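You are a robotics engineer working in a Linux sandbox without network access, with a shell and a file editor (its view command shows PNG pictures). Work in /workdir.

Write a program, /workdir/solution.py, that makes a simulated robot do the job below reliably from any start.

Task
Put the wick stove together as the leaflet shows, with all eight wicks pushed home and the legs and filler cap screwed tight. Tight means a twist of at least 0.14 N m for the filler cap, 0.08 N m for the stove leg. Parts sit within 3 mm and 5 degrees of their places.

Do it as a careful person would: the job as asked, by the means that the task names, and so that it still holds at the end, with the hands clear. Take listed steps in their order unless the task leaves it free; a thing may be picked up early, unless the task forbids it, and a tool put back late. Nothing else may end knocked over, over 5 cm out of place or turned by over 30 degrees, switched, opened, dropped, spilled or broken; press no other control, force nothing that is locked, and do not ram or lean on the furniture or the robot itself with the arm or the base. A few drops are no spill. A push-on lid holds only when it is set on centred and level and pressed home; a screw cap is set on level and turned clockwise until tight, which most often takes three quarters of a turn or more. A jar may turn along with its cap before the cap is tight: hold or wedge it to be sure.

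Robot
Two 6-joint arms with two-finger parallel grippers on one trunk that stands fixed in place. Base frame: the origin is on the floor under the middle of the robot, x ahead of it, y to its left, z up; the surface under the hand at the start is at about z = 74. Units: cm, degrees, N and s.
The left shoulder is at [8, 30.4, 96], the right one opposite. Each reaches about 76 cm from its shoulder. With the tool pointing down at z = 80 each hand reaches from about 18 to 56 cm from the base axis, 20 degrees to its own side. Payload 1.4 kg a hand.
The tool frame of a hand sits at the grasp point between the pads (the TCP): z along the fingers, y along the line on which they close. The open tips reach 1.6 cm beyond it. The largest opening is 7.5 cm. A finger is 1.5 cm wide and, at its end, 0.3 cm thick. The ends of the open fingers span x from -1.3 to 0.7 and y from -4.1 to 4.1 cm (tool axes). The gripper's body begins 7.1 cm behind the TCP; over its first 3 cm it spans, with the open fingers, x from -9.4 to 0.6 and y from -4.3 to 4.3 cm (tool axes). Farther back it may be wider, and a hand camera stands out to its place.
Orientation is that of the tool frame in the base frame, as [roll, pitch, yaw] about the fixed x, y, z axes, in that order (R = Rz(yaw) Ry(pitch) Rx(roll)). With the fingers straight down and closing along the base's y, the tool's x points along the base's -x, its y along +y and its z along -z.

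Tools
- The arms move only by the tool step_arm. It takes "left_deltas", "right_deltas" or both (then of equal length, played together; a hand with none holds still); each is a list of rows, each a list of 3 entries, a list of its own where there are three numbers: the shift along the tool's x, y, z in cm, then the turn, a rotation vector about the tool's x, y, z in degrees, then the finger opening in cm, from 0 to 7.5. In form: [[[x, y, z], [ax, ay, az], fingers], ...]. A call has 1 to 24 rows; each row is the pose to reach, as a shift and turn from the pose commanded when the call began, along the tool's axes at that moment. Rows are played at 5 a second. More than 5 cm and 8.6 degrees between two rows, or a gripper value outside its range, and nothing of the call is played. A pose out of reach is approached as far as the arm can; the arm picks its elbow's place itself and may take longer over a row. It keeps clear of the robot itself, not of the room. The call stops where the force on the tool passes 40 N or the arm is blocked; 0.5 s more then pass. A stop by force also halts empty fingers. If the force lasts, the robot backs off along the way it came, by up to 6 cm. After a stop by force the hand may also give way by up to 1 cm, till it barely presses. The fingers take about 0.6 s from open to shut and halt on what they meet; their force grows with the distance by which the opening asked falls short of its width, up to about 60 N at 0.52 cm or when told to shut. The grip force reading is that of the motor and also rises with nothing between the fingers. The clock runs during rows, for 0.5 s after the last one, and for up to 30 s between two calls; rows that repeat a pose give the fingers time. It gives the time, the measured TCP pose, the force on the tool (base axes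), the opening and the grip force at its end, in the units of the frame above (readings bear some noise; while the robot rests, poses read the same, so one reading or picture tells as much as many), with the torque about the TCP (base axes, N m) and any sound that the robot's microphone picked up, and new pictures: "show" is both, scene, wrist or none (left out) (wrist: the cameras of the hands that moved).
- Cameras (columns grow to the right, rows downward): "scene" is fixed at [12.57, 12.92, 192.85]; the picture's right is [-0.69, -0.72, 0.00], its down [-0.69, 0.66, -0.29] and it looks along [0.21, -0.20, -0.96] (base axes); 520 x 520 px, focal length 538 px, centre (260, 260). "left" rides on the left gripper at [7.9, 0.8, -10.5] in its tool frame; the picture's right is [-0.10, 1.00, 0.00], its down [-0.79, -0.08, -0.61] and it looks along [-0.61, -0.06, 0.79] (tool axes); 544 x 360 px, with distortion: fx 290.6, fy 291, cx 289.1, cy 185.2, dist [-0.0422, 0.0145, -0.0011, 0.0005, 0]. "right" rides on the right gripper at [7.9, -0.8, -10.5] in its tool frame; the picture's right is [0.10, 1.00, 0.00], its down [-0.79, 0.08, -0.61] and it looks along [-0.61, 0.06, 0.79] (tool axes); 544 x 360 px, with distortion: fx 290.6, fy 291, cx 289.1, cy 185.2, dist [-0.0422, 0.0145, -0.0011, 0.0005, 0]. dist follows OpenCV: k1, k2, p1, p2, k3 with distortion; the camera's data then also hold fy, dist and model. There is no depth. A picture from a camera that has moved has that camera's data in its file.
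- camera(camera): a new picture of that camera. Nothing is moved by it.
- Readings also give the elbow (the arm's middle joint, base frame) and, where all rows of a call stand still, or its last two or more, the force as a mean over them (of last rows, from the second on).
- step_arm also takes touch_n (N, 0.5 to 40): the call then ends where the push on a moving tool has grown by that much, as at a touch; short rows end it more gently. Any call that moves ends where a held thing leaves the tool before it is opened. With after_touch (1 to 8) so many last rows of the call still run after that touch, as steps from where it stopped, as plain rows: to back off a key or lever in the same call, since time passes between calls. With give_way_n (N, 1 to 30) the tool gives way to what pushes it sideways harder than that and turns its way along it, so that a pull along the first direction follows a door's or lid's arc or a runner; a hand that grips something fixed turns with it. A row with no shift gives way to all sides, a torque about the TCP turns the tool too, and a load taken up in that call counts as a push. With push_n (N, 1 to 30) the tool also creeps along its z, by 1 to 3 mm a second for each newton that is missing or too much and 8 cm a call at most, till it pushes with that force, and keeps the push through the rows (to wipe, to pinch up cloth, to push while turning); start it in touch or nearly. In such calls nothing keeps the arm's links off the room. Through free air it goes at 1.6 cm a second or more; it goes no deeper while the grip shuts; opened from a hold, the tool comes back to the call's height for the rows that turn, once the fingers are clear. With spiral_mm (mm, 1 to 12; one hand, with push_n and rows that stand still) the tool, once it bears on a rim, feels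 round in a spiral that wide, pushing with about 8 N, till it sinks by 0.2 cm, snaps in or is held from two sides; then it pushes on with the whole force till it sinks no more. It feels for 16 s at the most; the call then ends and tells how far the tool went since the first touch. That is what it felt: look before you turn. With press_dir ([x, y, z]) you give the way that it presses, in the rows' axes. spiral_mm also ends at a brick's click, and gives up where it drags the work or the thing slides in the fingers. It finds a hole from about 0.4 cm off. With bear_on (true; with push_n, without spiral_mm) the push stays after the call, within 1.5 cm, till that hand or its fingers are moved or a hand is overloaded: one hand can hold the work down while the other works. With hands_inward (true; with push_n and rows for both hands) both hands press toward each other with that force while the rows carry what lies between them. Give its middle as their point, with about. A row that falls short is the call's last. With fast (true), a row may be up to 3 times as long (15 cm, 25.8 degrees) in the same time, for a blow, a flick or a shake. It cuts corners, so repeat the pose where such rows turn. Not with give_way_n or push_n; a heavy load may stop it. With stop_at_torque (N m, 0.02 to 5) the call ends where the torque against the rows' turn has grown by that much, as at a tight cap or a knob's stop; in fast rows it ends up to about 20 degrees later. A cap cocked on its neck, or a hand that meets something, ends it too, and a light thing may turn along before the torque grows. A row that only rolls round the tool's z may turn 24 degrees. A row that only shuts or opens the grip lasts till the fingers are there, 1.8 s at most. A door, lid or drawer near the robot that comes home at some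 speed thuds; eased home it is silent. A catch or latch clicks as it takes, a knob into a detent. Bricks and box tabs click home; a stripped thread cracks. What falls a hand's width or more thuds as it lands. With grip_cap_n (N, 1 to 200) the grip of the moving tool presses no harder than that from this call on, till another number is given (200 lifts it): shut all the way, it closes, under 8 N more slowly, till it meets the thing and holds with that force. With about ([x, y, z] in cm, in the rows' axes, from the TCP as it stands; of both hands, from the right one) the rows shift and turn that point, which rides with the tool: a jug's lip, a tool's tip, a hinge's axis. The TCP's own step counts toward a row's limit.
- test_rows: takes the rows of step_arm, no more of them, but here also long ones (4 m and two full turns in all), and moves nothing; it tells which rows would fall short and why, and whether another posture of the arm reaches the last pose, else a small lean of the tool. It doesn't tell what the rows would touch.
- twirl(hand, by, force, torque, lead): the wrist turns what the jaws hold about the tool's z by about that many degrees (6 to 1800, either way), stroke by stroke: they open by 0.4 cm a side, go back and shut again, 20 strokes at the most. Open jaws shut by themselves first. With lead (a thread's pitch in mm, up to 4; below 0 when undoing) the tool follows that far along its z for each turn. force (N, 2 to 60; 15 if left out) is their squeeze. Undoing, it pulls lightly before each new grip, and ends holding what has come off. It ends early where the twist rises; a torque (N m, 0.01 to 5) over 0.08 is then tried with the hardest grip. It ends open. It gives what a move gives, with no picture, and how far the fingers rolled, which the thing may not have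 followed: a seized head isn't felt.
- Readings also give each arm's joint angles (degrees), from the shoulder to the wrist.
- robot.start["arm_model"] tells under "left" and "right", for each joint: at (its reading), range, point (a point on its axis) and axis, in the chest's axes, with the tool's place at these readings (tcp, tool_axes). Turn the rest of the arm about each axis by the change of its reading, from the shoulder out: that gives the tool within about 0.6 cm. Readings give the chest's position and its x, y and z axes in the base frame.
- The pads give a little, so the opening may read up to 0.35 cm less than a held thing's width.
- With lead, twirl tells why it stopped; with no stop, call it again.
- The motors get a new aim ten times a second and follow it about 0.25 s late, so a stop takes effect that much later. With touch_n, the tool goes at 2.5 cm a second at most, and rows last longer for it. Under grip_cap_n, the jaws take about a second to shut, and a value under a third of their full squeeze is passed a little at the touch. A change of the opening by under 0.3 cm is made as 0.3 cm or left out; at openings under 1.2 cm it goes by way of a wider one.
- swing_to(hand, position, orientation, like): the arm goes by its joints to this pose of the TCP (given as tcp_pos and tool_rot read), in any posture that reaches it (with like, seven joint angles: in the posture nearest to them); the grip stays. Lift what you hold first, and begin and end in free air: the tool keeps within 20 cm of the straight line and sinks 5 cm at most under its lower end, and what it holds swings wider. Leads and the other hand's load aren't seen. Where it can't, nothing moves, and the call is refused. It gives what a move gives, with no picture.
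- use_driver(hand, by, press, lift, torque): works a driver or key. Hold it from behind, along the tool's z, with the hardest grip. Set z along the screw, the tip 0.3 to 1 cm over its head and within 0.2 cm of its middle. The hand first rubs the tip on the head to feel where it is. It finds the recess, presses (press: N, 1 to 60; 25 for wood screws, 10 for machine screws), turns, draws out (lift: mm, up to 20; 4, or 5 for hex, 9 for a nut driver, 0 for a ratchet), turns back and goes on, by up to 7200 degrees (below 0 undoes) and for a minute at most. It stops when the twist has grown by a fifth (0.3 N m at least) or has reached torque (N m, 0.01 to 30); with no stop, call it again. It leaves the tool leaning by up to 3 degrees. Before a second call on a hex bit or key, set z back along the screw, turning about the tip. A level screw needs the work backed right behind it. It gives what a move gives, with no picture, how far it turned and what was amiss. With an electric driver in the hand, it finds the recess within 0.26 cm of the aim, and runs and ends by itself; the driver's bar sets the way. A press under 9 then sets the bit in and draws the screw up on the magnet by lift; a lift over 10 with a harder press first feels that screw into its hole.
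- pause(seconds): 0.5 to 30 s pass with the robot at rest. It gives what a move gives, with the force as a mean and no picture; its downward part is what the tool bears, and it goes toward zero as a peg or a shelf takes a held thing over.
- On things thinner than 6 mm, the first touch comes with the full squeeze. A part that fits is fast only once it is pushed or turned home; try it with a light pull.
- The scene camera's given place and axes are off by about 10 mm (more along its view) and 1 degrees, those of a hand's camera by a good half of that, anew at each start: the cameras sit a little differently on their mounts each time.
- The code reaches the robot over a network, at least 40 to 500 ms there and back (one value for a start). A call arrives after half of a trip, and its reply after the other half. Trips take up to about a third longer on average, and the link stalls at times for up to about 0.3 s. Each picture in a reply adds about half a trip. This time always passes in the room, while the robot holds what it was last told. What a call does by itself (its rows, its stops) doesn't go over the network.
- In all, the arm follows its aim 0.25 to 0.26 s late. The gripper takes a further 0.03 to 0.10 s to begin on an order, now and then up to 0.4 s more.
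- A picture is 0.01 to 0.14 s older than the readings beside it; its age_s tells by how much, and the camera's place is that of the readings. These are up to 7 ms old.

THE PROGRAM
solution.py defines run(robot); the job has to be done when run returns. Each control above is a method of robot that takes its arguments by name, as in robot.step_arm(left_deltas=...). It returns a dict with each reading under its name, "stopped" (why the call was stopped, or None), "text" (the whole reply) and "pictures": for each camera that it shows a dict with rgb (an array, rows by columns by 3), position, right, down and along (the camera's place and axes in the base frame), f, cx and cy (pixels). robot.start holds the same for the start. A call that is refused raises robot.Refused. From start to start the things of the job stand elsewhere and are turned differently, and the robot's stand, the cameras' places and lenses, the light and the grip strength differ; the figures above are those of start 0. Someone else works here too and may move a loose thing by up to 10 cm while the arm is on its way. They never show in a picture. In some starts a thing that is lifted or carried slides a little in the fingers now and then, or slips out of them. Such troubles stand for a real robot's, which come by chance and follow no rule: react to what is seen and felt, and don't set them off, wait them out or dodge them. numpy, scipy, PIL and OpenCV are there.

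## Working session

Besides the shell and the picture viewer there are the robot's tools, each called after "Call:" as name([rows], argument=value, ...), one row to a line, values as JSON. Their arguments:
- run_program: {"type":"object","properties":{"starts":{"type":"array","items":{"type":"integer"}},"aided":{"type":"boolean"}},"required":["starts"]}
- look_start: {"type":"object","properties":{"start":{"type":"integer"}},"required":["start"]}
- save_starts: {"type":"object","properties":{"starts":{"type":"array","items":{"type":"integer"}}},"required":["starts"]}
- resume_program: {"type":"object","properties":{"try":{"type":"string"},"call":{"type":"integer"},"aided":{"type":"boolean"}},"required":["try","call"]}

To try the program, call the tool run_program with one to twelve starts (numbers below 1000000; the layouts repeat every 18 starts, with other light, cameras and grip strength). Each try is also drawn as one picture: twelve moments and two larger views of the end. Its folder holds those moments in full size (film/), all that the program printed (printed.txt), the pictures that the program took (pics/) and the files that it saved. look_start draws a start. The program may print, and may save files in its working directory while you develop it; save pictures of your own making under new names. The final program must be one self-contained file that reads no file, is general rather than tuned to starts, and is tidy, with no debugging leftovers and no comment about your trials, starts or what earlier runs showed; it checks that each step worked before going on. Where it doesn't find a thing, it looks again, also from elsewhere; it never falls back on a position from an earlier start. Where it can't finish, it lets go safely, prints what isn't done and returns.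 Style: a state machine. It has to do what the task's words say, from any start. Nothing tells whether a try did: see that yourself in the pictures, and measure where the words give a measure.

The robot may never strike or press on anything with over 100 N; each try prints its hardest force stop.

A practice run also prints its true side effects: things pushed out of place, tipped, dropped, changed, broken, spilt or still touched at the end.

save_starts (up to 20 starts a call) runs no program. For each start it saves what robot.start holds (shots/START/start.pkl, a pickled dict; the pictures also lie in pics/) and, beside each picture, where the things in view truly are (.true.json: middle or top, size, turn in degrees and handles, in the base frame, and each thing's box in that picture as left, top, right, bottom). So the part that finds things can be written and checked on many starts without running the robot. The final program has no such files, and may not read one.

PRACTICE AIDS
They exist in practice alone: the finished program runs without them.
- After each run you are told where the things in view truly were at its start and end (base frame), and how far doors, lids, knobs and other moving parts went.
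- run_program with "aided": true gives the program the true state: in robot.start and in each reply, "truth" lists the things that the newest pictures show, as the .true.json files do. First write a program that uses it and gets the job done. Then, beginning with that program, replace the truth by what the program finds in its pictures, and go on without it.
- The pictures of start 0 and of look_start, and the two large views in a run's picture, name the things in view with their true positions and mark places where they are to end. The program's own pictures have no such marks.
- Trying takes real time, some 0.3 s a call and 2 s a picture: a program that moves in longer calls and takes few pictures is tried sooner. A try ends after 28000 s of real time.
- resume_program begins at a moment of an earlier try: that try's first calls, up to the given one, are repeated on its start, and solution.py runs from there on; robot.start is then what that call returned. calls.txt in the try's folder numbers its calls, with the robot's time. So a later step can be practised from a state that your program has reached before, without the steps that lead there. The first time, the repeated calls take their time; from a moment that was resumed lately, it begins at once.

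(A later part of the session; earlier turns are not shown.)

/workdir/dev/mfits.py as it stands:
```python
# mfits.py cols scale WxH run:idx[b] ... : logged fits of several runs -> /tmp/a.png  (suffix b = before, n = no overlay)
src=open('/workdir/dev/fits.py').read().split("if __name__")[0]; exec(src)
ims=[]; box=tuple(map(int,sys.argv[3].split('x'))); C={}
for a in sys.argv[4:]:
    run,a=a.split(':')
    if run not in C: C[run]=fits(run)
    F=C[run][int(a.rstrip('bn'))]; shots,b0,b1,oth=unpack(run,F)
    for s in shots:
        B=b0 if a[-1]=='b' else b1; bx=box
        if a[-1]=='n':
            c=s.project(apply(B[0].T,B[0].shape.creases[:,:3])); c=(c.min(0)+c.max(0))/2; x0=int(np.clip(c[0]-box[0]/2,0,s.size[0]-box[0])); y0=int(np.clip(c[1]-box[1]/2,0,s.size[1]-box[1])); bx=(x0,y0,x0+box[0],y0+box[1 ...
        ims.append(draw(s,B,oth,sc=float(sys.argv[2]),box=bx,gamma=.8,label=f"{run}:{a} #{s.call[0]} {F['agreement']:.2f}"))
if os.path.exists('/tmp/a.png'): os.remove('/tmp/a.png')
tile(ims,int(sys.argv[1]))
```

```bash
cd /workdir && L=runs/028_start16/log.txt; sed -n '/^#411 /,/^#425 /p' $L | grep "^#" | cut -c1-100; grep -n -A14 "narrow sleeve does not go in" $L | grep -v tank | cut -c1-110 | tail -3;  sed -n '/narrow sleeve does not go in/,/checkpoint/p' $L | grep -E "OFF|narrow|^#" | cut -c1-100 | tail -22; python3 dev/mfits.py 4 1.5 190x200 28_16:200 28_16:206 28_16:200n 28_16:206n
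```

```text
#411 t772 r 6x 0.0cm 0d > 37.85,11.28,93.67 F 4,4,1 Mz -0.05 o 5.09  
#412 t774 r 6x 0.3cm 0d > 37.74,11.44,93.95 F 7,7,1 Mz 0.0 o 5.09  
#415 t778 r 6x 0.2cm 0d > 37.78,11.66,94.16 F 3,2,1 Mz 0.0 o 5.09  
#416 t780 r 9x 1.2cm 0d > 37.78,11.53,92.97 F -2,-1,-1 Mz 0.01 o 5.09  
#419 t784 r 4x 1.3cm 0d touch_=16 > 37.76,11.51,91.79 F 0,0,0 Mz 0.0 o 5.09  
#422 t788 r 6x 0.1cm 1d > 37.68,11.50,91.43 F 3,4,1 Mz -0.01 o 5.09  
#423 t791 r 9x 1.2cm 0d > 37.71,11.65,90.90 F -1,-2,7 Mz -0.06 o 5.09  
#426 t794 r 2x 1.4cm 0d > 37.69,11.57,91.63 F 4,3,-1 Mz 0.07 o 5.09  
#429 t798 r 2x 0.2cm 0d > 37.80,11.61,91.64 F -4,-4,-1 Mz 0.0 o 5.09  
#430 t800 r 6x 0.0cm 0d > 37.83,11.57,91.67 F 2,2,0 Mz 0.03 o 5.09  
#431 t802 r 6x 0.2cm 1d > 38.00,11.45,91.47 F 1,2,0 Mz 0.02 o 5.09  
#434 t806 r 6x 0.1cm 0d > 38.00,11.49,91.59 F -2,-2,-1 Mz 0.03 o 5.09  
#435 t808 r 9x 1.2cm 0d > 38.00,11.46,90.98 F -2,-2,8 Mz -0.08 o 5.09  
#438 t812 r 2x 1.4cm 0d > 38.08,11.43,91.57 F -2,-3,-1 Mz -0.02 o 5.09  
#441 t815 r 2x 0.4cm 0d > 37.70,11.51,91.41 F 3,2,1 Mz -0.02 o 5.09  
#444 t818 r 2x 0.2cm 1d > 37.51,11.51,91.25 F 3,4,-0 Mz -0.01 o 5.09  
#445 t820 r 6x 0.0cm 0d > 37.49,11.60,91.54 F -2,-3,-2 Mz -0.01 o 5.09  
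#448 t824 r 6x 0.1cm 0d > 37.53,11.54,91.36 F 4,3,-1 Mz 0.0 o 5.09  
#449 t827 r 9x 1.2cm 0d > 37.42,11.55,90.94 F 4,1,11 Mz 0.04 o 5.09  
#452 t830 r 2x 1.4cm 0d > 37.53,11.68,91.76 F -4,-4,-2 Mz -0.03 o 5.09  
#455 t834 r 2x 0.5cm 0d > 37.89,11.73,91.63 F -4,-3,-2 Mz 0.03 o 5.09  
#456 t835 r 6x 0.0cm 0d > 37.95,11.69,91.27 F -1,-1,-2 Mz -0.02 o 5.09  
#457 t837 r 6x 0.2cm 0d > 37.98,11.66,91.63 F -3,-4,-1 Mz -0.03 o 5.09  
#458 t839 r 6x 0.2cm 0d > 37.86,11.67,91.45 F -2,-2,-2 Mz 0.03 o 5.09  
#461 t844 r 6x 0.1cm 0d > 37.80,11.56,91.38 F 3,4,-0 Mz 0.01 o 5.09  
#462 t846 r 9x 1.2cm 0d > 37.76,11.68,90.89 F -3,-4,7 Mz -0.11 o 5.09  
#465 t849 r 2x 1.4cm 0d > 37.76,11.67,91.74 F 4,3,-2 Mz 0.06 o 5.09  
#468 t853 r 2x 0.5cm 0d > 37.50,11.41,91.55 F 4,4,2 Mz -0.04 o 5.09  
#471 t857 r 6x 0.1cm 0d > 37.42,11.43,91.64 F 6,6,0 Mz -0.05 o 5.09  
#472 t860 r 9x 1.2cm 0d > 37.35,11.53,90.95 F 2,1,7 Mz -0.05 o 5.09  
#475 t863 r 2x 1.4cm 0d > 37.37,11.49,91.80 F -2,-2,-1 Mz -0.04 o 5.09  
#478 t866 r 2x 0.5cm 1d > 37.45,11.88,91.62 F -4,-5,-1 Mz 0.03 o 5.09  
#479 t868 r 6x 0.0cm 0d > 37.57,11.97,91.66 F -1,-3,-0 Mz 0.02 o 5.09  
#480 t870 r 6x 0.2cm 0d > 37.62,11.75,91.46 F 2,3,0 Mz 0.01 o 5.09  
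#481 t872 r 6x 0.2cm 0d > 37.69,11.91,91.63 F -4,-3,-2 Mz 0.0 o 5.09  
#484 t875 r 2x 0.2cm 1d > 37.74,11.88,91.62 F 2,1,0 Mz 0.0 o 5.09  
#487 t879 r 6x 0.0cm 1d > 37.67,11.80,91.49 F 4,4,1 Mz 0.03 o 5.09  
#488 t882 r 9x 1.2cm 0d > 37.73,11.93,90.98 F 0,-0,9 Mz 0.0 o 5.09  
#491 t885 r 2x 1.4cm 0d > 37.63,11.83,91.87 F -5,-7,-3 Mz 0.08 o 5.09  
#494 t889 r 2x 0.5cm 0d > 37.65,11.36,91.31 F 4,4,0 Mz -0.01 o 5.09  
#495 t890 r 6x 0.0cm 0d > 37.77,11.52,91.56 F 1,1,0 Mz -0.04 o 5.09  
#498 t894 r 2x 0.2cm 1d > 37.89,11.30,91.45 F 3,4,-0 Mz -0.01 o 5.09  
#501 t898 r 6x 0.1cm 1d > 38.02,11.28,91.58 F 4,4,0 Mz -0.03 o 5.09  
#502 t901 r 9x 1.2cm 0d > 38.13,11.30,91.01 F -4,-4,5 Mz -0.11 o 5.09  
#505 t904 r 2x 1.4cm 0d > 38.10,11.34,91.84 F -4,-5,-2 Mz -0.04 o 5.09  
#508 t907 r 2x 0.4cm 3d > 38.27,11.37,91.38 F 6,7,-0 Mz 0.03 o 5.09  
#511 t912 r 6x 0.1cm 0d > 38.31,11.34,91.55 F 4,4,0 Mz 0.01 o 5.09  
#512 t914 r 9x 1.2cm 0d > 38.29,11.28,91.02 F -1,-3,7 Mz -0.05 o 5.09  
#515 t917 r 2x 1.4cm 0d > 38.32,11.23,91.77 F -3,-2,-2 Mz -0.01 o 5.09  
#518 t921 r 2x 1.0cm 1d > 37.52,11.27,91.43 F 4,3,0 Mz 0.03 o 5.09  
#519 t923 r 6x 0.0cm 0d > 37.49,11.42,91.50 F -3,-3,-2 Mz 0.02 o 5.09  
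#522 t926 r 2x 0.3cm 1d > 37.40,11.62,91.54 F 1,-1,0 Mz 0.02 o 5.09  
#523 t928 r 6x 0.0cm 0d > 37.37,11.65,91.54 F -0,-1,-1 Mz 0.02 o 5.09  
#526 t932 r 6x 0.0cm 0d > 37.30,11.70,91.51 F 4,3,0 Mz 0.0 o 5.09  
#527 t934 r 9x 1.2cm 0d > 37.34,11.68,90.99 F 2,-0,9 Mz 0.01 o 5.09  
#530 t938 r 2x 1.4cm 0d > 37.28,11.61,91.70 F -1,-2,-2 Mz -0.02 o 5.09  
#533 t941 r 2x 0.7cm 1d > 37.78,11.78,91.61 F 1,1,1 Mz 0.01 o 5.09  
#534 t943 r 6x 0.0cm 0d > 37.79,11.84,91.39 F 3,3,1 Mz -0.03 o 5.09  
#535 t945 r 6x 0.2cm 1d > 37.82,11.79,91.66 F -1,-1,-1 Mz 0.01 o 5.09  
#536 t947 r 6x 0.2cm 0d > 37.89,11.82,91.54 F 2,2,0 Mz 0.01 o 5.09  
#539 t950 r 2x 0.2cm 0d > 38.00,11.72,91.69 F -3,-3,-2 Mz -0.01 o 5.09  
#540 t952 r 6x 0.0cm 0d > 38.07,11.73,91.53 F 2,3,0 Mz 0.01 o 5.09  
#543 t956 r 6x 0.1cm 0d > 38.10,11.71,91.53 F -2,-2,-1 Mz 0.01 o 5.09  
#544 t958 r 9x 1.2cm 0d > 38.05,11.71,90.96 F -2,-2,11 Mz -0.07 o 5.09  
#547 t962 r 2x 1.4cm 0d > 38.10,11.69,91.80 F -2,-2,-1 Mz -0.04 o 5.09  
#550 t965 r 2x 0.9cm 0d > 37.58,11.31,91.69 F 4,4,0 Mz -0.01 o 5.09  
#551 t967 r 6x 0.0cm 0d > 37.72,11.34,91.67 F 2,2,1 Mz -0.02 o 5.09  
#552 t968 r 6x 0.3cm 1d > 37.50,11.17,91.48 F -0,-1,-1 Mz 0.0 o 5.09  
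#555 t972 r 6x 0.1cm 0d > 37.46,11.18,91.52 F -4,-5,-2 Mz -0.04 o 5.09  
#556 t975 r 9x 1.2cm 0d > 37.41,11.37,91.04 F 0,-2,7 Mz 0.04 o 5.09  
#559 t978 r 2x 1.4cm 0d > 37.36,11.34,91.93 F -3,-3,-3 Mz 0.03 o 5.09  
#562 t981 r 2x 0.8cm 2d > 37.47,11.94,91.65 F -4,-6,-1 Mz 0.05 o 5.09  
#565 t986 r 6x 0.1cm 0d > 37.47,11.86,91.31 F -4,-4,-2 Mz 0.04 o 5.09  
#566 t988 r 9x 1.2cm 0d > 37.41,11.88,91.03 F 1,-2,7 Mz -0.01 o 5.09  
#569 t992 r 2x 1.4cm 0d > 37.43,11.89,91.80 F -3,-3,-2 Mz 0.0 o 5.09  
#572 t996 r 2x 0.9cm 0d > 37.59,11.11,91.48 F 2,3,-1 Mz -0.06 o 5.09  
#573 t998 r 6x 0.0cm 0d > 37.62,11.14,91.61 F 2,2,1 Mz -0.06 o 5.09  
#576 t1001 r 2x 0.3cm 1d > 37.90,11.09,91.73 F -5,-4,-2 Mz -0.03 o 5.09  
#579 t1005 r 6x 0.1cm 1d > 37.94,11.00,91.50 F -0,-0,-1 Mz -0.01 o 5.09  
#580 t1007 r 9x 1.2cm 0d > 38.06,11.17,90.99 F -1,-2,8 Mz -0.1 o 5.09  
#583 t1011 r 2x 1.4cm 0d > 37.99,11.10,91.71 F -3,-3,-1 Mz -0.04 o 5.09  
#584 t1012 r 4x 3.5cm 0d > 37.92,11.20,94.99 F -1,-1,-2 Mz 0.06 o 5.09  
#586 t1015 r 2x 0.8cm 2d > 37.88,11.86,95.25 F -1,-1,-2 Mz -0.02 o 5.09  
#587 t1017 l 6x 9.7cm 36d > 26.94,22.51,99.24 F 1,1,1 Mz -0.01 o 7.51  
#590 t1021 r 3x 1.4cm 4d > 37.54,11.68,93.70 F 3,3,-0 Mz 0.04 o 5.09  
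#591 t1023 r 6x 0.0cm 0d > 37.54,11.55,93.81 F -0,1,-2 Mz 0.02 o 5.09  
#594 t1028 r 2x 0.3cm 3d > 37.82,11.63,94.18 F -3,-4,-1 Mz -0.03 o 5.09  
#595 t1029 r 6x 0.0cm 0d > 37.76,11.63,93.97 F 2,2,1 Mz 0.03 o 5.09  
#598 t1035 r 6x 0.1cm 1d > 37.67,11.57,94.01 F -2,-3,-2 Mz 0.02 o 5.09  
#599 t1038 r 9x 1.2cm 0d > 37.73,11.57,92.94 F -1,-1,1 Mz 0.01 o 5.09  
#602 t1043 r 4x 1.2cm 1d touch_=16 > 37.64,11.59,91.45 F 3,3,-1 Mz 0.0 o 5.09  
#605 t1047 r 2x 0.2cm 3d > 37.66,11.46,91.32 F -4,-3,-2 Mz -0.03 o 5.09  
#606 t1049 r 6x 0.0cm 0d > 37.62,11.40,91.41 F 3,4,-0 Mz -0.05 o 5.09  
#609 t1054 r 2x 0.2cm 3d > 37.77,11.55,91.75 F -1,-2,-2 Mz 0.01 o 5.09  
#612 t1059 r 2x 0.2cm 3d > 37.65,11.43,91.50 F 4,4,-0 Mz -0.02 o 5.09  
#615 t1064 r 2x 0.2cm 0d > 37.91,11.36,91.70 F 4,4,-0 Mz -0.05 o 5.09  
#616 t1066 r 6x 0.0cm 0d > 37.88,11.32,91.59 F -6,-6,-1 Mz 0.01 o 5.09  
#617 t1068 r 6x 0.0cm 0d > 37.85,11.27,91.55 F 2,2,1 Mz -0.01 o 5.09  
#618 t1071 r 9x 1.2cm 0d > 37.79,11.33,90.41 F 2,1,0 Mz 0.0 o 5.09  
#621 t1077 r 6x 2.0cm 3d touch_=16 > 37.78,11.62,88.56 F -4,-3,-1 Mz 0.04 o 5.09  
#622 t1078 r 1x 0.3cm 1d > 37.76,11.65,88.59 F -7,-6,-1 Mz -0.09 o 5.09  
#623 t1079 r 1x 0.0cm 0d > 37.73,11.67,88.63 F -1,-2,-2 Mz -0.02 o 6.79  
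#624 t1080 r 3x 3.5cm 0d > 37.76,11.65,91.99 F -1,0,-1 Mz 0.0 o 6.79  
#628 t1089 r 12x 32.6cm 61d > 34.28,-18.83,80.67 F 0,0,2 Mz 0.02 o 2.9  
#629 t1091 r 6x 0.0cm 0d > 34.33,-18.68,81.03 F 2,0,-1 Mz 0.04 o 2.9  
#630 t1092 r 6x 0.3cm 1d > 33.97,-18.90,80.76 F -1,0,2 Mz 0.04 o 2.9  
#632 t1094 r 4x 2.6cm 0d > 34.10,-18.91,78.22 F -0,1,2 Mz -0.03 o 2.9  
#633 t1096 r 1x 0.0cm 0d > 34.20,-18.90,78.22 F -1,1,3 Mz 0.01 o 1.28  
#634 t1097 r 3x 3.0cm 0d > 33.84,-18.79,81.12 F -2,-1,-2 Mz 0.05 o 1.26  
#635 t1101 r 16x 32.8cm 43d > 37.80,11.23,93.50 F -2,-4,-2 Mz -0.04 o 1.28  
#636 t1103 l 4x 7.0cm 18d > 24.26,18.28,104.28 F -0,-0,-2 Mz -0.03 o 7.51  
#639 t1106 r 3x 1.3cm 1d > 37.79,11.41,92.13 F 0,-1,-1 Mz 0.0 o 1.28  
#640 t1108 r 6x 0.0cm 0d > 37.63,11.28,91.99 F 3,4,1 Mz -0.03 o 1.28  
#641 t1110 r 6x 0.5cm 1d > 37.69,11.47,92.43 F -1,-3,-1 Mz 0.02 o 1.28  
#644 t1113 r 2x 0.0cm 2d > 37.71,11.40,92.41 F -5,-4,-3 Mz -0.01 o 1.28  
#647 t1117 r 6x 0.1cm 2d > 37.86,11.48,92.57 F -7,-8,-3 Mz -0.01 o 1.28  
#648 t1120 r 9x 1.2cm 0d > 37.80,11.57,91.46 F -3,-5,-1 Mz 0.0 o 1.26  
#651 t1123 r 2x 0.3cm 0d touch_=16 > 37.57,11.67,91.17 F 2,1,1 Mz 0.03 o 1.28  
#652 t1124 r 1x 0.2cm 0d > 37.57,11.77,91.36 F -2,-4,-1 Mz 0.02 o 1.28  
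#653 t1125 r 1x 0.0cm 0d > 37.67,11.78,91.39 F 1,-0,1 Mz -0.03 o 2.86  
#654 t1126 r 2x 3.0cm 0d > 37.71,11.80,94.51 F 2,2,-0 Mz 0.04 o 2.86  
#658 t1138 r 23x 66.3cm 119d > 23.11,-52.56,102.34 F 2,-3,2 Mz -0.02 o 2.86  
#659 t1142 l 12x 37.8cm 13d > 41.24,-11.00,87.82 F -6,8,-0 Mz -0.04 o 1.51  
#661 t1144 l 5x 3.1cm 0d > 41.16,-10.94,84.61 F 0,-0,1 Mz -0.04 o 1.51  
#662 t1145 l 1x 0.0cm 0d > 41.17,-10.91,84.60 F 0,-0,1 Mz -0.02 o 0.18  
#663 t1146 l 4x 3.1cm 0d > 41.16,-10.67,87.30 F -0,-0,-1 Mz 0.02 o 0.18  
#664 t1150 l 12x 23.8cm 13d > 35.28,7.59,101.52 F 1,-2,1 Mz -0.05 o 0.18  
#665 t1152 l 6x 0.0cm 0d > 35.49,7.77,101.33 F -4,2,-4 Mz 0.04 o 0.18  
#666 t1157 r 17x 48.8cm 118d > 30.69,-4.20,98.95 F 1,1,-1 Mz 0.01 o 7.51  
#669 t1160 l 3x 1.2cm 0d > 35.64,7.83,100.24 F 1,0,0 Mz -0.02 o 0.18  
#670 t1162 l 6x 0.0cm 0d > 35.55,7.65,100.22 F -2,2,-2 Mz -0.03 o 0.18  
#671 t1164 l 6x 0.2cm 1d > 35.83,7.66,100.30 F -2,2,-2 Mz -0.01 o 0.18  
#674 t1167 l 6x 0.0cm 0d > 35.70,7.72,100.23 F 2,-1,0 Mz -0.02 o 0.18  
#675 t1170 l 10x 1.2cm 0d > 35.70,7.65,99.00 F 1,0,-0 Mz -0.05 o 0.18  
#678 t1174 l 7x 2.9cm 0d touch_=16 > 35.67,7.80,96.34 F 1,-0,1 Mz -0.02 o 0.18  
#681 t1178 l 6x 0.0cm 0d > 35.70,7.72,96.18 F -0,0,-1 Mz 0.02 o 0.18  
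#682 t1181 l 10x 1.2cm 0d > 35.82,7.78,95.00 F -1,1,0 Mz -0.03 o 0.18  
#685 t1184 l 4x 1.2cm 0d touch_=16 > 35.76,7.77,93.87 F 0,0,1 Mz -0.02 o 0.18  
#688 t1188 l 6x 0.0cm 0d > 35.79,7.64,93.86 F 4,-1,1 Mz -0.06 o 0.18  
#689 t1191 l 10x 1.2cm 0d > 35.68,7.66,92.48 F 2,-2,0 Mz -0.06 o 0.18  
#692 t1195 l 8x 3.1cm 0d touch_=16 > 35.61,7.70,89.83 F -1,0,6 Mz 0.03 o 0.18  
#693 t1196 l 1x 0.3cm 0d > 35.66,7.77,89.91 F -2,2,-1 Mz 0.01 o 0.18  
#694 t1197 l 1x 0.0cm 0d > 35.71,7.74,89.95 F 0,-0,-0 Mz -0.06 o 1.48  
#695 t1198 l 3x 3.4cm 0d > 35.80,7.71,93.18 F -2,2,-2 Mz -0.01 o 1.48  
#699 t1206 r 11x 30.9cm 70d > 47.37,-29.12,91.16 F -6,1,-1 Mz 0.08 o 1.48  
#701 t1208 r 5x 3.3cm 1d > 47.21,-29.46,87.93 F -1,-1,1 Mz -0.03 o 1.48  
#702 t1210 r 6x 0.0cm 0d > 47.11,-29.47,87.64 F 1,1,0 Mz -0.04 o 1.48  
#703 t1212 r 6x 0.3cm 0d > 47.30,-29.66,87.98 F -2,-0,-1 Mz 0.01 o 1.48  
#704 t1213 r 1x 0.0cm 0d > 47.32,-29.65,88.00 F 0,1,0 Mz -0.03 o 0.22  
#705 t1214 r 4x 3.1cm 1d > 47.08,-29.73,90.69 F 0,-0,-4 Mz -0.02 o 0.22  
#706 t1218 l 16x 47.5cm 79d > 21.83,52.04,102.54 F -0,-0,-2 Mz 0.03 o 1.48  
#707 t1224 r 21x 40.4cm 43d > 40.96,7.18,105.21 F 0,1,0 Mz 0.02 o 0.22  
#708 t1226 r 6x 0.0cm 0d > 41.00,7.26,104.97 F -3,-4,-4 Mz -0.01 o 0.22  
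#709 t1228 r 6x 0.5cm 1d > 41.18,7.75,105.11 F -2,-3,-4 Mz 0.02 o 0.22  
#710 t1232 l 12x 35.9cm 79d > 27.05,17.02,96.63 F 2,-1,2 Mz -0.08 o 7.51  
#713 t1234 r 3x 1.1cm 1d > 41.39,8.06,104.07 F -0,2,-1 Mz 0.01 o 0.22  
#716 t1238 r 6x 0.0cm 0d > 41.28,8.01,103.87 F 1,1,-2 Mz -0.01 o 0.22  
#717 t1240 r 10x 1.2cm 0d > 41.31,8.08,102.68 F 4,4,1 Mz 0.01 o 0.22  
#720 t1246 r 19x 8.6cm 0d touch_=16 > 41.41,8.16,94.40 F -0,-0,-0 Mz -0.01 o 0.22  
#723 t1249 r 2x 0.3cm 0d > 41.49,8.08,94.17 F 0,0,-0 Mz -0.02 o 0.22  
#724 t1251 r 6x 0.0cm 0d > 41.57,8.02,93.91 F -0,-0,-3 Mz 0.01 o 0.22  
#725 t1253 r 6x 0.2cm 0d > 41.50,7.94,94.18 F -2,-2,-3 Mz -0.03 o 0.22  
#726 t1255 r 6x 0.2cm 0d > 41.32,7.87,94.00 F -0,-0,-1 Mz 0.02 o 0.22  
#729 t1258 r 6x 0.1cm 0d > 41.32,7.71,93.94 F 2,3,-1 Mz -0.02 o 0.22  
#730 t1261 r 9x 1.2cm 0d > 41.43,7.88,92.82 F 2,3,0 Mz -0.03 o 0.22  
#733 t1266 r 7x 0.4cm 0d > 41.47,7.94,92.67 F -2,-3,1 Mz 0.06 o 0.22  
#736 t1268 r 2x 0.3cm 2d touch_=16 > 41.43,7.79,92.53 F -3,-4,3 Mz -0.03 o 0.22  
#737 t1269 r 1x 0.3cm 0d > 41.44,7.82,92.62 F 1,-1,-0 Mz 0.05 o 0.22  
#738 t1270 r 1x 0.0cm 0d > 41.42,7.90,92.69 F -2,-2,-0 Mz 0.02 o 1.51  
#739 t1272 r 3x 3.4cm 0d > 41.52,8.07,96.12 F 0,0,-2 Mz -0.03 o 1.51  
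#743 t1282 l 10x 22.8cm 63d > 27.05,39.27,91.39 F -2,-1,-1 Mz -0.04 o 2.75  
#745 t1285 l 6x 4.2cm 0d > 27.17,39.36,87.42 F 0,-0,1 Mz -0.04 o 2.75  
#746 t1286 l 6x 0.0cm 0d > 27.14,39.52,87.40 F -1,-0,-0 Mz 0.02 o 2.75  
#747 t1288 l 6x 0.3cm 1d > 26.91,39.37,87.17 F -2,-0,-0 Mz 0.04 o 2.75  
#748 t1290 l 6x 0.2cm 0d > 26.83,39.35,87.35 F 3,1,0 Mz -0.04 o 2.75  
#749 t1291 l 1x 0.0cm 0d > 26.78,39.33,87.35 F 2,2,0 Mz 0.02 o 1.49  
#750 t1293 l 5x 4.5cm 0d > 26.66,39.31,91.79 F -3,-1,-4 Mz -0.04 o 1.49  
#751 t1299 r 22x 63.4cm 93d > 23.54,-52.47,101.85 F 2,-3,2 Mz -0.02 o 1.51  
#752 t1301 r 6x 1.1cm 1d > 23.06,-52.39,102.93 F 2,-1,0 Mz -0.04 o 1.51  
#753 t1305 l 15x 34.4cm 75d > 46.36,11.31,95.05 F 2,-2,0 Mz 0.02 o 1.48  
#754 t1310 r 18x 50.9cm 110d > 35.90,-3.22,101.97 F 0,2,2 Mz 0.01 o 7.49  
#757 t1312 l 3x 1.4cm 1d > 46.47,11.36,93.75 F 2,-2,-0 Mz 0.07 o 1.48  
#758 t1314 l 6x 0.0cm 0d > 46.58,11.30,93.79 F -5,2,-2 Mz 0.02 o 1.48  
#759 t1316 l 6x 0.2cm 0d > 46.66,11.32,93.52 F 3,-2,0 Mz 0.02 o 1.48  
#762 t1320 l 6x 0.2cm 0d > 46.68,11.36,93.76 F 7,-3,0 Mz 0.0 o 1.48  
#763 t1322 l 10x 1.2cm 0d > 46.58,11.32,92.41 F 4,-2,-0 Mz -0.02 o 1.48  
#766 t1328 l 2x 0.5cm 0d touch_=16 > 46.52,11.30,92.20 F 6,-4,6 Mz -0.02 o 1.48  
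#767 t1330 l 9x 0.4cm 65d stop_a=0.3 > 46.75,11.21,92.09 F 5,-2,7 Mz 0.09 o 1.49  
#768 t1332 l 1x 0.0cm 0d > 46.72,11.22,92.05 F 3,0,1 Mz 0.01 o 2.79  
#769 t1334 l 6x 0.5cm 130d fast=True > 46.42,11.11,92.28 F -9,4,-2 Mz -0.06 o 2.79  
#770 t1335 l 1x 0.0cm 0d > 46.38,11.11,92.18 F 4,-3,2 Mz 0.0 o 1.48  
#771 t1337 l 8x 0.4cm 130d fast=True stop_a=0.15 > 46.77,11.28,92.11 F -10,4,1 Mz 0.1 o 1.48  
#772 t1339 l 1x 0.0cm 0d > 46.79,11.25,92.12 F -0,0,0 Mz 0.01 o 2.77  
#773 t1341 l 6x 0.4cm 130d fast=True > 46.41,10.98,92.14 F 10,-4,2 Mz -0.04 o 2.77  
#774 t1342 l 1x 0.0cm 0d > 46.40,11.06,92.26 F 4,-2,4 Mz 0.03 o 1.48  
#775 t1345 l 8x 0.4cm 130d fast=True stop_a=0.15 > 46.77,11.25,92.15 F -9,3,-0 Mz 0.04 o 1.48  
#776 t1346 l 1x 0.0cm 0d > 46.79,11.21,92.17 F -1,1,-1 Mz -0.02 o 2.77  
#777 t1348 l 6x 0.4cm 130d fast=True > 46.34,11.11,92.12 F 11,-4,1 Mz -0.08 o 2.77  
#778 t1349 l 1x 0.0cm 0d > 46.41,11.07,92.12 F -2,1,0 Mz 0.03 o 1.48  
#779 t1352 l 8x 0.4cm 130d fast=True stop_a=0.15 > 46.76,11.21,92.08 F -5,2,1 Mz 0.08 o 1.48  
#780 t1353 l 1x 0.0cm 0d > 46.77,11.18,92.08 F -2,-0,-0 Mz -0.02 o 2.77  
#781 t1355 l 6x 0.4cm 130d fast=True > 46.31,11.14,92.06 F -7,3,-3 Mz -0.07 o 2.77  
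#782 t1356 l 1x 0.0cm 0d > 46.36,11.12,92.02 F -4,1,0 Mz -0.01 o 1.48  
#783 t1359 l 8x 0.4cm 130d fast=True stop_a=0.15 > 46.79,11.27,91.98 F -6,3,0 Mz 0.1 o 1.48  
#784 t1360 l 1x 0.0cm 0d > 46.82,11.28,91.95 F -0,0,-2 Mz 0.0 o 2.77  
#785 t1362 l 6x 0.4cm 130d fast=True > 46.36,11.10,92.21 F -8,4,-2 Mz -0.03 o 2.77  
< truncated lines 207-282 >
#870 t1523 l 1x 0.0cm 0d > 33.49,3.84,92.27 F -2,2,0 Mz 0.0 o 1.49  
#871 t1526 l 8x 0.4cm 130d fast=True stop_a=0.15 > 33.95,3.99,92.21 F -4,4,-0 Mz 0.07 o 1.48  
#872 t1527 l 1x 0.0cm 0d > 33.94,3.97,92.21 F -1,1,-1 Mz -0.03 o 2.77  
#873 t1529 l 6x 0.4cm 130d fast=True > 33.49,3.92,92.23 F 5,-5,1 Mz -0.05 o 2.77  
#874 t1530 l 1x 0.0cm 0d > 33.57,3.85,92.30 F -2,1,0 Mz 0.01 o 1.48  
#875 t1534 l 19x 0.4cm 130d fast=False stop_a=0.15 > 33.95,3.96,92.26 F -1,0,2 Mz 0.06 o 1.48  
#876 t1536 l 1x 0.0cm 0d > 33.91,4.02,92.17 F -4,4,-2 Mz -0.06 o 2.77  
#877 t1538 l 6x 0.4cm 130d fast=True > 33.51,3.86,92.21 F 2,-1,-1 Mz -0.05 o 2.77  
#878 t1539 l 1x 0.0cm 0d > 33.45,3.75,92.19 F -2,2,1 Mz 0.01 o 1.48  
#879 t1545 l 19x 0.4cm 130d fast=False stop_a=0.15 > 33.91,4.08,92.17 F 2,-2,-1 Mz -0.11 o 1.48 STOP
#880 t1546 l 1x 0.0cm 0d > 33.91,4.07,92.16 F -2,0,0 Mz -0.01 o 2.77  
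#881 t1547 l 2x 0.2cm 27d fast=True > 33.76,4.12,92.21 F -0,-1,-1 Mz -0.05 o 2.77  
#882 t1548 l 1x 0.0cm 0d > 33.76,4.12,92.24 F -2,2,0 Mz 0.01 o 1.48  
#883 t1551 l 12x 0.2cm 45d fast=False stop_a=0.3 > 33.91,3.89,92.24 F -3,3,-0 Mz -0.03 o 1.48 STOP s
#884 t1553 l 1x 0.0cm 0d > 33.89,3.88,92.24 F -1,1,-0 Mz -0.02 o 2.77  
#885 t1554 l 2x 0.2cm 30d fast=True > 33.77,4.14,92.21 F 1,-2,1 Mz -0.04 o 2.77  
#886 t1555 l 1x 0.0cm 0d > 33.80,4.11,92.24 F -1,0,0 Mz -0.04 o 1.48  
#887 t1556 l 12x 0.2cm 45d fast=False stop_a=0.3 > 33.80,4.07,92.25 F 1,-1,-0 Mz -0.04 o 1.48 STOP s
#888 t1557 l 1x 0.0cm 0d > 33.80,4.07,92.25 F -0,-0,-0 Mz -0.03 o 1.48  
#889 t1558 l 1x 0.0cm 0d > 33.79,4.06,92.24 F -1,-0,1 Mz 0.0 o 2.77  
#890 t1560 l 4x 4.5cm 0d > 33.72,4.03,96.70 F -0,-1,-2 Mz -0.04 o 2.77  
#892 t1569 l 15x 30.8cm 97d > 26.65,33.55,91.66 F 2,0,0 Mz 0.0 o 2.77  
#894 t1572 l 6x 4.2cm 0d > 26.64,33.78,87.36 F 2,1,0 Mz 0.01 o 2.77  
#895 t1573 l 1x 0.0cm 0d > 26.65,33.77,87.37 F 1,-0,-1 Mz -0.01 o 1.48  
#896 t1574 l 5x 4.5cm 0d > 26.50,33.71,91.72 F 1,1,-3 Mz -0.01 o 1.48  
#897 t1578 l 11x 16.5cm 76d > 33.59,19.09,94.87 F -2,1,-1 Mz 0.0 o 1.48  
#898 t1580 r 6x 16.7cm 15d > 23.02,3.06,98.37 F 0,-1,1 Mz 0.03 o 7.49  
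#901 t1583 l 3x 1.5cm 1d > 33.55,18.51,93.63 F -0,0,1 Mz 0.0 o 1.48  
#904 t1587 l 6x 0.1cm 0d > 33.49,18.24,93.44 F -2,2,-0 Mz -0.07 o 1.48  
#905 t1590 l 9x 1.2cm 0d > 33.37,18.39,93.07 F -3,1,19 Mz -0.05 o 1.48  
#908 t1593 l 2x 1.4cm 0d > 33.43,18.44,93.67 F -3,1,-2 Mz 0.0 o 1.48  
#911 t1596 l 2x 0.4cm 0d > 33.75,18.82,93.53 F 0,-1,-0 Mz 0.02 o 1.48  
#914 t1600 l 6x 0.1cm 0d > 33.58,18.74,93.47 F 1,-0,-1 Mz -0.02 o 1.48  
#915 t1602 l 9x 1.2cm 0d > 33.54,18.63,92.34 F -0,0,-2 Mz -0.04 o 1.48  
#918 t1606 l 2x 0.5cm 1d touch_=16 > 33.41,18.60,92.16 F -1,6,2 Mz 0.01 o 1.49  
#919 t1609 l 12x 0.6cm 90d stop_a=0.3 > 33.82,18.71,92.04 F 2,-1,6 Mz 0.07 o 1.48  
#920 t1611 l 1x 0.0cm 0d > 33.80,18.70,92.08 F -1,0,-0 Mz -0.01 o 2.77  
#921 t1613 l 6x 0.6cm 120d fast=True > 33.56,18.38,91.96 F -6,2,-2 Mz -0.03 o 2.77  
#922 t1614 l 1x 0.0cm 0d > 33.56,18.51,91.98 F 0,0,0 Mz 0.04 o 1.48  
#923 t1616 l 8x 0.3cm 120d fast=True stop_a=0.15 > 33.67,18.52,91.92 F -6,2,0 Mz 0.08 o 1.48  
#924 t1618 l 1x 0.0cm 0d > 33.69,18.48,91.94 F -0,-1,-1 Mz 0.04 o 2.77  
#925 t1620 l 6x 0.3cm 120d fast=True > 33.50,18.22,92.03 F -1,0,-1 Mz -0.07 o 2.77  
#926 t1621 l 1x 0.0cm 0d > 33.57,18.47,92.01 F -3,3,0 Mz 0.02 o 1.48  
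#927 t1624 l 8x 0.3cm 120d fast=True stop_a=0.15 > 33.68,18.49,91.96 F 3,-2,1 Mz 0.04 o 1.48  
#928 t1625 l 1x 0.0cm 0d > 33.69,18.47,91.93 F 3,-1,0 Mz 0.0 o 2.77  
#929 t1627 l 6x 0.3cm 120d fast=True > 33.60,18.24,91.96 F -4,1,-1 Mz -0.05 o 2.77  
#930 t1628 l 1x 0.0cm 0d > 33.60,18.46,91.96 F 4,-1,0 Mz -0.01 o 1.48  
#931 t1631 l 8x 0.3cm 120d fast=True stop_a=0.15 > 33.55,18.45,91.93 F -2,0,0 Mz 0.08 o 1.48  
#932 t1632 l 1x 0.0cm 0d > 33.63,18.45,91.90 F 2,-0,0 Mz -0.03 o 2.77  
#933 t1634 l 6x 0.3cm 120d fast=True > 33.53,18.16,92.02 F -4,1,-1 Mz -0.06 o 2.77  
#934 t1635 l 1x 0.0cm 0d > 33.54,18.37,92.01 F 1,2,-0 Mz 0.0 o 1.48  
#935 t1638 l 8x 0.3cm 120d fast=True stop_a=0.15 > 33.55,18.40,91.95 F -6,2,-1 Mz 0.1 o 1.46  
#936 t1639 l 1x 0.0cm 0d > 33.55,18.39,91.96 F 1,-0,0 Mz 0.04 o 2.75  
#937 t1641 l 6x 0.3cm 120d fast=True > 33.50,18.25,92.07 F -5,1,-1 Mz -0.04 o 2.75  
#938 t1642 l 1x 0.0cm 0d > 33.53,18.45,92.09 F -2,1,-0 Mz -0.01 o 1.46  
#939 t1645 l 8x 0.3cm 120d fast=True stop_a=0.15 > 33.51,18.41,92.04 F 3,-1,1 Mz 0.06 o 1.46  
#940 t1646 l 1x 0.0cm 0d > 33.61,18.38,92.03 F -3,1,-1 Mz 0.0 o 2.75  
#941 t1648 l 6x 0.3cm 120d fast=True > 33.54,18.31,92.01 F -3,1,-1 Mz -0.06 o 2.75  
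#942 t1649 l 1x 0.0cm 0d > 33.58,18.41,92.03 F -3,2,0 Mz 0.0 o 1.46  
#943 t1652 l 8x 0.3cm 120d fast=True stop_a=0.15 > 33.48,18.39,91.91 F -2,0,1 Mz 0.1 o 1.46  
#944 t1653 l 1x 0.0cm 0d > 33.62,18.35,91.91 F -2,1,-0 Mz 0.01 o 2.75  
#945 t1655 l 6x 0.3cm 120d fast=True > 33.50,18.22,91.94 F 4,-2,1 Mz -0.03 o 2.75  
#946 t1656 l 1x 0.0cm 0d > 33.56,18.44,91.95 F -0,1,-0 Mz -0.01 o 1.46  
#947 t1661 l 16x 0.3cm 120d fast=False stop_a=0.15 > 33.50,18.43,91.89 F -3,-0,0 Mz 0.06 o 1.46  
#948 t1662 l 1x 0.0cm 0d > 33.64,18.42,91.94 F 3,-0,0 Mz -0.01 o 2.75  
#949 t1664 l 6x 0.3cm 120d fast=True > 33.50,18.34,92.02 F 0,-1,-1 Mz -0.05 o 2.75  
#950 t1665 l 1x 0.0cm 0d > 33.49,18.45,92.03 F 0,0,-1 Mz -0.02 o 1.46  
#951 t1670 l 16x 0.3cm 120d fast=False stop_a=0.15 > 33.48,18.45,91.96 F 0,-2,0 Mz 0.06 o 1.46  
#952 t1671 l 1x 0.0cm 0d > 33.48,18.45,91.96 F 1,-1,1 Mz 0.05 o 2.75  
#953 t1673 l 6x 0.3cm 120d fast=True > 33.55,18.17,91.98 F 4,-2,0 Mz -0.09 o 2.75  
#954 t1674 l 1x 0.0cm 0d > 33.57,18.38,91.96 F -2,2,-1 Mz -0.02 o 1.46  
#955 t1676 l 16x 0.3cm 120d fast=False stop_a=0.15 > 33.57,18.36,91.94 F -1,1,0 Mz -0.1 o 1.46 STOP 
#956 t1677 l 1x 0.0cm 0d > 33.57,18.36,91.95 F 0,1,-0 Mz 0.01 o 2.75  
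#957 t1678 l 1x 0.1cm 0d fast=True > 33.64,18.27,92.04 F -5,2,-2 Mz 0.04 o 2.75  
#958 t1679 l 1x 0.0cm 0d > 33.65,18.28,92.05 F -1,1,0 Mz -0.04 o 1.46  
#959 t1681 l 24x 0.2cm 90d fast=False stop_a=0.3 > 33.63,18.27,92.05 F 1,0,-0 Mz -0.06 o 1.46 STOP s
#960 t1682 l 1x 0.0cm 0d > 33.64,18.27,92.05 F 0,0,0 Mz -0.02 o 2.75  
#961 t1683 l 1x 0.1cm 0d fast=True > 33.64,18.27,92.05 F 1,-0,-0 Mz -0.02 o 2.75  
#962 t1684 l 1x 0.0cm 0d > 33.64,18.28,92.05 F 0,1,0 Mz 0.01 o 1.46  
#963 t1687 l 24x 0.2cm 88d fast=False stop_a=0.3 > 33.56,18.30,92.02 F -2,2,-0 Mz -0.03 o 1.46 STOP 
#964 t1688 l 1x 0.0cm 0d > 33.56,18.31,92.02 F -3,0,0 Mz 0.01 o 1.46  
#965 t1689 l 1x 0.0cm 0d > 33.56,18.31,92.03 F 0,0,0 Mz -0.01 o 2.75  
#966 t1691 l 4x 4.5cm 0d > 33.58,18.28,96.43 F -2,1,-2 Mz -0.06 o 2.75  
#968 t1699 l 24x 24.5cm 159d > 49.80,34.92,89.29 F 1,-0,2 Mz -0.04 o 5.76  
#969 t1700 l 4x 9.2cm 0d > 52.70,35.33,80.58 F -9,-2,1 Mz -0.03 o 5.76  
#971 t1703 l 5x 3.1cm 0d > 52.50,35.20,77.40 F 0,0,1 Mz -0.02 o 5.76  
#972 t1704 l 1x 0.0cm 0d > 52.66,35.24,77.39 F -6,-1,0 Mz -0.01 o 4.45  
#973 t1706 l 4x 3.1cm 0d > 52.97,35.40,80.04 F 2,0,-4 Mz -0.03 o 4.45  
#974 t1711 r 20x 55.6cm 107d > 22.84,-52.33,103.19 F 4,-4,3 Mz -0.02 o 7.49  
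#975 t1717 l 24x 38.6cm 110d > 35.13,6.21,98.77 F 4,-4,0 Mz 0.03 o 4.45  
#976 t1718 l 3x 3.5cm 9d > 33.68,4.28,96.01 F 2,-3,-0 Mz 0.06 o 4.45  
#977 t1720 l 6x 0.0cm 0d > 33.67,4.16,96.18 F -2,1,-4 Mz 0.03 o 4.45  
#978 t1722 l 6x 0.3cm 1d > 33.88,4.23,96.30 F -1,2,-4 Mz 0.01 o 4.45  
#979 t1727 r 17x 41.4cm 120d > 27.91,-11.43,105.11 F 2,1,2 Mz -0.07 o 7.49  
#982 t1731 l 3x 1.4cm 1d > 33.50,4.28,95.01 F 3,-2,-1 Mz -0.04 o 4.45  
#983 t1733 l 6x 0.0cm 0d > 33.60,4.29,95.03 F -2,2,-4 Mz 0.0 o 4.45  
#986 t1737 l 6x 0.2cm 0d > 33.57,4.15,95.05 F -1,3,-5 Mz 0.0 o 4.45  
#987 t1739 l 9x 1.2cm 0d > 33.78,4.33,93.93 F -1,-0,2 Mz 0.01 o 4.41  
#990 t1744 l 7x 0.4cm 0d > 33.82,4.38,93.69 F 2,-4,4 Mz 0.01 o 4.39  
#993 t1747 l 2x 1.8cm 0d > 33.63,4.42,95.18 F -2,1,-6 Mz 0.03 o 4.39  
#996 t1750 l 2x 0.9cm 4d > 34.19,4.88,95.13 F 4,-2,-2 Mz 0.01 o 4.39  
#999 t1753 l 2x 0.6cm 1d > 33.82,4.55,95.18 F 0,0,-3 Mz -0.02 o 4.39  
#1002 t1758 l 6x 0.1cm 1d > 33.91,4.37,95.28 F 3,-1,-2 Mz 0.07 o 4.39  
#1003 t1760 l 9x 1.2cm 0d > 33.84,4.27,94.07 F -1,2,-3 Mz 0.0 o 4.39  
#1006 t1764 l 3x 0.7cm 1d touch_=16 > 33.75,4.27,93.62 F 6,-5,4 Mz 0.1 o 4.39  
#1007 t1764 l 1x 0.3cm 1d > 33.78,4.26,93.72 F -4,2,-4 Mz 0.06 o 4.39  
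#1008 t1766 l 1x 0.0cm 0d > 33.65,4.00,93.73 F 0,-0,0 Mz 0.01 o 5.78  
#1009 t1768 l 3x 3.5cm 0d > 33.89,4.37,97.22 F -5,4,-2 Mz -0.01 o 5.8  
#1013 t1775 r 17x 41.4cm 120d > 23.00,-52.23,103.29 F -1,3,-1 Mz -0.01 o 7.49  
#1014 t1778 l 10x 20.7cm 18d > 25.14,-2.45,79.67 F 1,-1,1 Mz 0.0 o 6.08  
#1015 t1780 l 6x 0.0cm 0d > 25.30,-2.56,79.66 F -1,-0,-1 Mz 0.01 o 6.08  
#1016 t1782 l 6x 0.4cm 1d > 25.24,-2.76,79.72 F 0,-3,-1 Mz -0.02 o 6.08  
#1018 t1784 l 4x 2.2cm 1d > 25.35,-3.00,77.62 F -1,0,1 Mz 0.0 o 6.08  
#1019 t1786 l 1x 0.0cm 0d > 25.38,-2.99,77.61 F -1,2,2 Mz -0.02 o 4.32  
#1020 t1788 l 4x 3.0cm 0d > 25.27,-2.75,80.54 F 0,-1,-3 Mz -0.04 o 4.32  
#1021 t1792 l 18x 32.8cm 16d > 42.09,18.69,98.66 F 3,-1,1 Mz 0.02 o 4.32  
#1022 t1794 l 6x 0.0cm 0d > 42.04,18.64,98.83 F 3,0,0 Mz -0.05 o 4.32  
#1023 t1799 r 19x 57.2cm 119d > 34.28,3.39,106.84 F -2,-0,-1 Mz -0.04 o 7.49  
#1026 t1802 l 3x 1.4cm 1d > 42.17,18.25,97.55 F 0,-0,0 Mz 0.01 o 4.32  
#1027 t1804 l 6x 0.0cm 0d > 42.27,18.36,97.46 F 3,-1,1 Mz 0.01 o 4.32  
#1028 t1806 l 6x 0.3cm 0d > 41.99,18.27,97.62 F 3,-1,1 Mz 0.02 o 4.32  
#1031 t1809 l 6x 0.2cm 1d > 41.98,18.35,97.70 F -3,0,-2 Mz 0.01 o 4.32  
#1032 t1812 l 10x 1.2cm 0d > 42.03,18.37,96.37 F 3,-1,0 Mz -0.01 o 4.32  
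#1035 t1814 l 2x 0.3cm 1d touch_=16 > 41.95,18.41,96.15 F 5,-2,2 Mz -0.03 o 4.32  
#1036 t1815 l 1x 0.1cm 0d > 41.93,18.27,96.18 F 8,-2,5 Mz -0.05 o 4.32  
#1037 t1818 l 1x 0.0cm 0d > 41.95,18.30,96.16 F -1,-0,1 Mz 0.04 o 6.01  
#1038 t1819 l 2x 2.4cm 0d > 41.89,18.35,98.50 F -9,2,-4 Mz -0.02 o 6.01  
#1042 t1825 r 17x 50.1cm 46d > 39.09,-39.01,80.68 F 1,-1,0 Mz 0.02 o 5.99  
#1043 t1827 r 6x 0.0cm 0d > 39.00,-38.89,80.48 F 1,-1,-0 Mz -0.03 o 5.99  
#1044 t1829 r 6x 0.5cm 0d > 39.40,-39.12,80.30 F -2,1,1 Mz -0.01 o 5.99  
#1046 t1831 r 4x 2.3cm 2d > 39.38,-39.20,78.02 F 1,1,2 Mz -0.02 o 5.99  
#1047 t1833 r 6x 0.0cm 0d > 39.46,-39.17,77.91 F 1,0,-1 Mz 0.0 o 5.99  
#1048 t1835 r 1x 0.0cm 0d > 39.49,-39.06,77.89 F -0,0,-0 Mz 0.03 o 4.32  
#1049 t1836 r 4x 3.0cm 1d > 39.32,-39.14,80.79 F 1,1,-3 Mz -0.02 o 4.32  
#1050 t1840 l 13x 39.6cm 76d > 21.17,52.13,102.66 F 1,2,1 Mz 0.0 o 6.01  
#1051 t1846 r 23x 47.4cm 3d > 41.70,4.01,99.90 F -0,0,0 Mz 0.01 o 4.32  
#1052 t1848 r 6x 0.0cm 0d > 41.77,4.23,99.76 F -3,-3,-3 Mz -0.01 o 4.32  
#1053 t1852 l 16x 35.7cm 102d > 30.88,17.84,105.29 F 3,0,4 Mz -0.02 o 7.51  
#1056 t1856 r 3x 1.6cm 2d > 42.06,4.19,98.23 F -0,0,1 Mz 0.05 o 4.32  
#1057 t1857 r 6x 0.0cm 0d > 41.96,4.23,98.14 F 2,2,0 Mz 0.06 o 4.32  
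#1060 t1860 r 2x 0.0cm 2d > 42.02,4.27,98.22 F -4,-3,-2 Mz -0.02 o 4.32  
#1063 t1864 r 6x 0.1cm 1d > 42.09,4.08,98.15 F 1,2,1 Mz -0.01 o 4.32  
#1064 t1867 r 10x 1.2cm 0d > 42.14,4.24,96.98 F 1,2,1 Mz -0.02 o 4.32  
#1067 t1870 r 3x 0.6cm 3d touch_=16 > 41.83,4.23,96.87 F 4,4,1 Mz 0.05 o 4.32  
#1068 t1871 r 1x 0.5cm 1d > 41.91,4.24,96.86 F 6,6,1 Mz -0.05 o 4.32  
#1069 t1872 r 1x 0.0cm 0d > 42.09,4.27,97.10 F -3,-3,-2 Mz -0.03 o 6.01  
#1070 t1873 r 2x 2.4cm 0d > 42.05,4.07,99.47 F -0,-1,-3 Mz -0.01 o 6.01  
#1074 t1881 r 20x 49.6cm 31d > 30.57,-39.88,79.88 F -0,-1,2 Mz 0.0 o 2.41  
#1076 t1885 r 4x 3.6cm 18d > 33.71,-38.82,81.02 F -2,1,1 Mz 0.04 o 2.41  
#1078 t1889 r 4x 3.5cm 15d > 30.43,-40.05,79.68 F -2,1,1 Mz 0.03 o 3.62  
#1079 t1890 r 4x 2.8cm 0d > 30.58,-40.08,76.93 F -1,1,2 Mz -0.04 o 3.62  
#1080 t1891 r 1x 0.0cm 0d > 30.67,-40.07,76.97 F -0,-1,1 Mz 0.01 o 0.85  
#1081 t1893 r 3x 2.9cm 0d > 30.62,-40.04,79.88 F 0,-0,-3 Mz 0.05 o 0.85  
#1082 t1897 l 16x 35.7cm 102d > 21.47,52.04,102.89 F -2,-2,-2 Mz -0.03 o 7.51  
#1083 t1903 r 24x 51.2cm 52d > 28.72,7.74,98.53 F 4,8,2 Mz -0.03 o 0.85  
#1084 t1905 r 3x 4.2cm 2d > 29.02,12.01,98.59 F -3,-6,-3 Mz 0.01 o 0.85  
#1085 t1907 r 6x 0.0cm 0d > 28.94,11.75,98.56 F 2,5,1 Mz 0.0 o 0.85  
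#1086 t1911 l 16x 27.5cm 104d > 20.69,24.84,106.19 F 0,2,1 Mz -0.04 o 7.51  
#1089 t1914 r 3x 1.3cm 1d > 28.95,11.70,97.18 F 3,8,2 Mz -0.02 o 0.85  
#1090 t1916 r 6x 0.0cm 0d > 29.06,11.79,97.26 F 2,3,0 Mz -0.02 o 0.85  
#1091 t1918 r 6x 0.3cm 1d > 28.92,11.90,97.36 F -3,-5,-3 Mz -0.03 o 0.85  
#1092 t1920 r 6x 0.2cm 0d > 28.71,11.72,97.27 F -2,-3,-2 Mz 0.01 o 0.85  
#1095 t1923 r 2x 0.1cm 2d > 28.55,11.76,97.42 F -2,-5,-3 Mz 0.03 o 0.85  
#1096 t1925 r 6x 0.0cm 0d > 28.50,11.72,97.31 F 1,0,-2 Mz -0.01 o 0.85  
#1097 t1927 r 6x 0.2cm 0d > 28.69,11.84,97.29 F 5,12,3 Mz 0.01 o 0.85  
#1100 t1930 r 2x 0.2cm 2d > 28.88,11.73,97.21 F 2,6,0 Mz -0.03 o 0.85  
#1103 t1934 r 6x 0.1cm 0d > 28.92,11.70,97.19 F 2,5,1 Mz -0.02 o 0.85  
#1104 t1936 r 10x 1.2cm 0d > 28.97,11.77,96.03 F -3,-4,-3 Mz -0.02 o 0.85  
#1107 t1939 r 2x 0.2cm 2d touch_=16 > 28.84,11.86,96.00 F -2,-5,-2 Mz -0.01 o 0.85  
#1108 t1940 r 1x 0.2cm 1d > 28.91,11.82,95.91 F 4,10,2 Mz -0.06 o 0.85  
#1109 t1941 r 1x 0.0cm 0d > 28.97,11.96,96.02 F -2,-5,-1 Mz 0.01 o 2.45  
#1110 t1943 r 3x 3.1cm 0d > 29.00,11.87,99.16 F -1,-5,-3 Mz 0.03 o 2.45  
#1114 t1950 l 16x 27.5cm 104d > 21.44,52.02,102.90 F 2,2,2 Mz -0.04 o 7.51  
#1115 t1955 r 23x 64.7cm 45d > 23.52,-52.26,102.52 F 3,-4,4 Mz -0.01 o 2.45  
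957-   fit338 narrow sleeve [588, 589] a=0.79 n=170 d=0.06,-0.61,0.02 r=-6.0,-0.1,0.0
958-   OFF [0.34 1.42 3.34]
959-#590 t1021 r 3x 1.4cm 4d > 37.54,11.68,93.70 F 3,3,-0 Mz 0.04 o 5.09  
#609 t1054 r 2x 0.2cm 3d > 37.77,11.55,91.75 F -1,-2,-2 Mz 0.01 o 5.09  
   fit361 narrow sleeve [610, 611] a=0.67 n=142 d=-0.01,-0.55,0.02 r=-5.6,0.4,0.0
   fit362 narrow sleeve [610, 611] a=0.67 n=149 d=0.00,0.01,0.07 r=-2.3,0.3,-0.0
   OFF [0.16 0.24 2.52]
#612 t1059 r 2x 0.2cm 3d > 37.65,11.43,91.50 F 4,4,-0 Mz -0.02 o 5.09  
   fit365 narrow sleeve [613, 614] a=0.70 n=146 d=0.02,-0.55,0.00 r=-5.6,0.3,0.0
   fit366 narrow sleeve [613, 614] a=0.69 n=148 d=0.03,0.01,-0.00 r=-0.0,-0.0,-0.0
   OFF [ 0.21 -0.06  0.86]
#615 t1064 r 2x 0.2cm 0d > 37.91,11.36,91.70 F 4,4,-0 Mz -0.05 o 5.09  
#616 t1066 r 6x 0.0cm 0d > 37.88,11.32,91.59 F -6,-6,-1 Mz 0.01 o 5.09  
#617 t1068 r 6x 0.0cm 0d > 37.85,11.27,91.55 F 2,2,1 Mz -0.01 o 5.09  
#618 t1071 r 9x 1.2cm 0d > 37.79,11.33,90.41 F 2,1,0 Mz 0.0 o 5.09  
   fit369 narrow sleeve [619, 620] a=0.70 n=122 d=0.09,-0.18,-0.10 r=-2.2,-0.3,-0.0
   fit370 narrow sleeve [619, 620] a=0.65 n=137 d=-0.14,0.06,-0.00 r=0.1,0.4,0.0
   OFF [ 0.29 -0.01  3.23]
#621 t1077 r 6x 2.0cm 3d touch_=16 > 37.78,11.62,88.56 F -4,-3,-1 Mz 0.04 o 5.09  
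-- release narrow sleeve (array([0., 0., 0.]), 2)
#622 t1078 r 1x 0.3cm 1d > 37.76,11.65,88.59 F -7,-6,-1 Mz -0.09 o 5.09  
#623 t1079 r 1x 0.0cm 0d > 37.73,11.67,88.63 F -1,-2,-2 Mz -0.02 o 6.79  
#624 t1080 r 3x 3.5cm 0d > 37.76,11.65,91.99 F -1,0,-1 Mz 0.0 o 6.79  
-- inspect narrow sleeve 
   fit374 narrow sleeve [626, 627] a=0.84 n=151 d=-0.04,-0.17,0.01 r=-0.7,0.2,0.0
```

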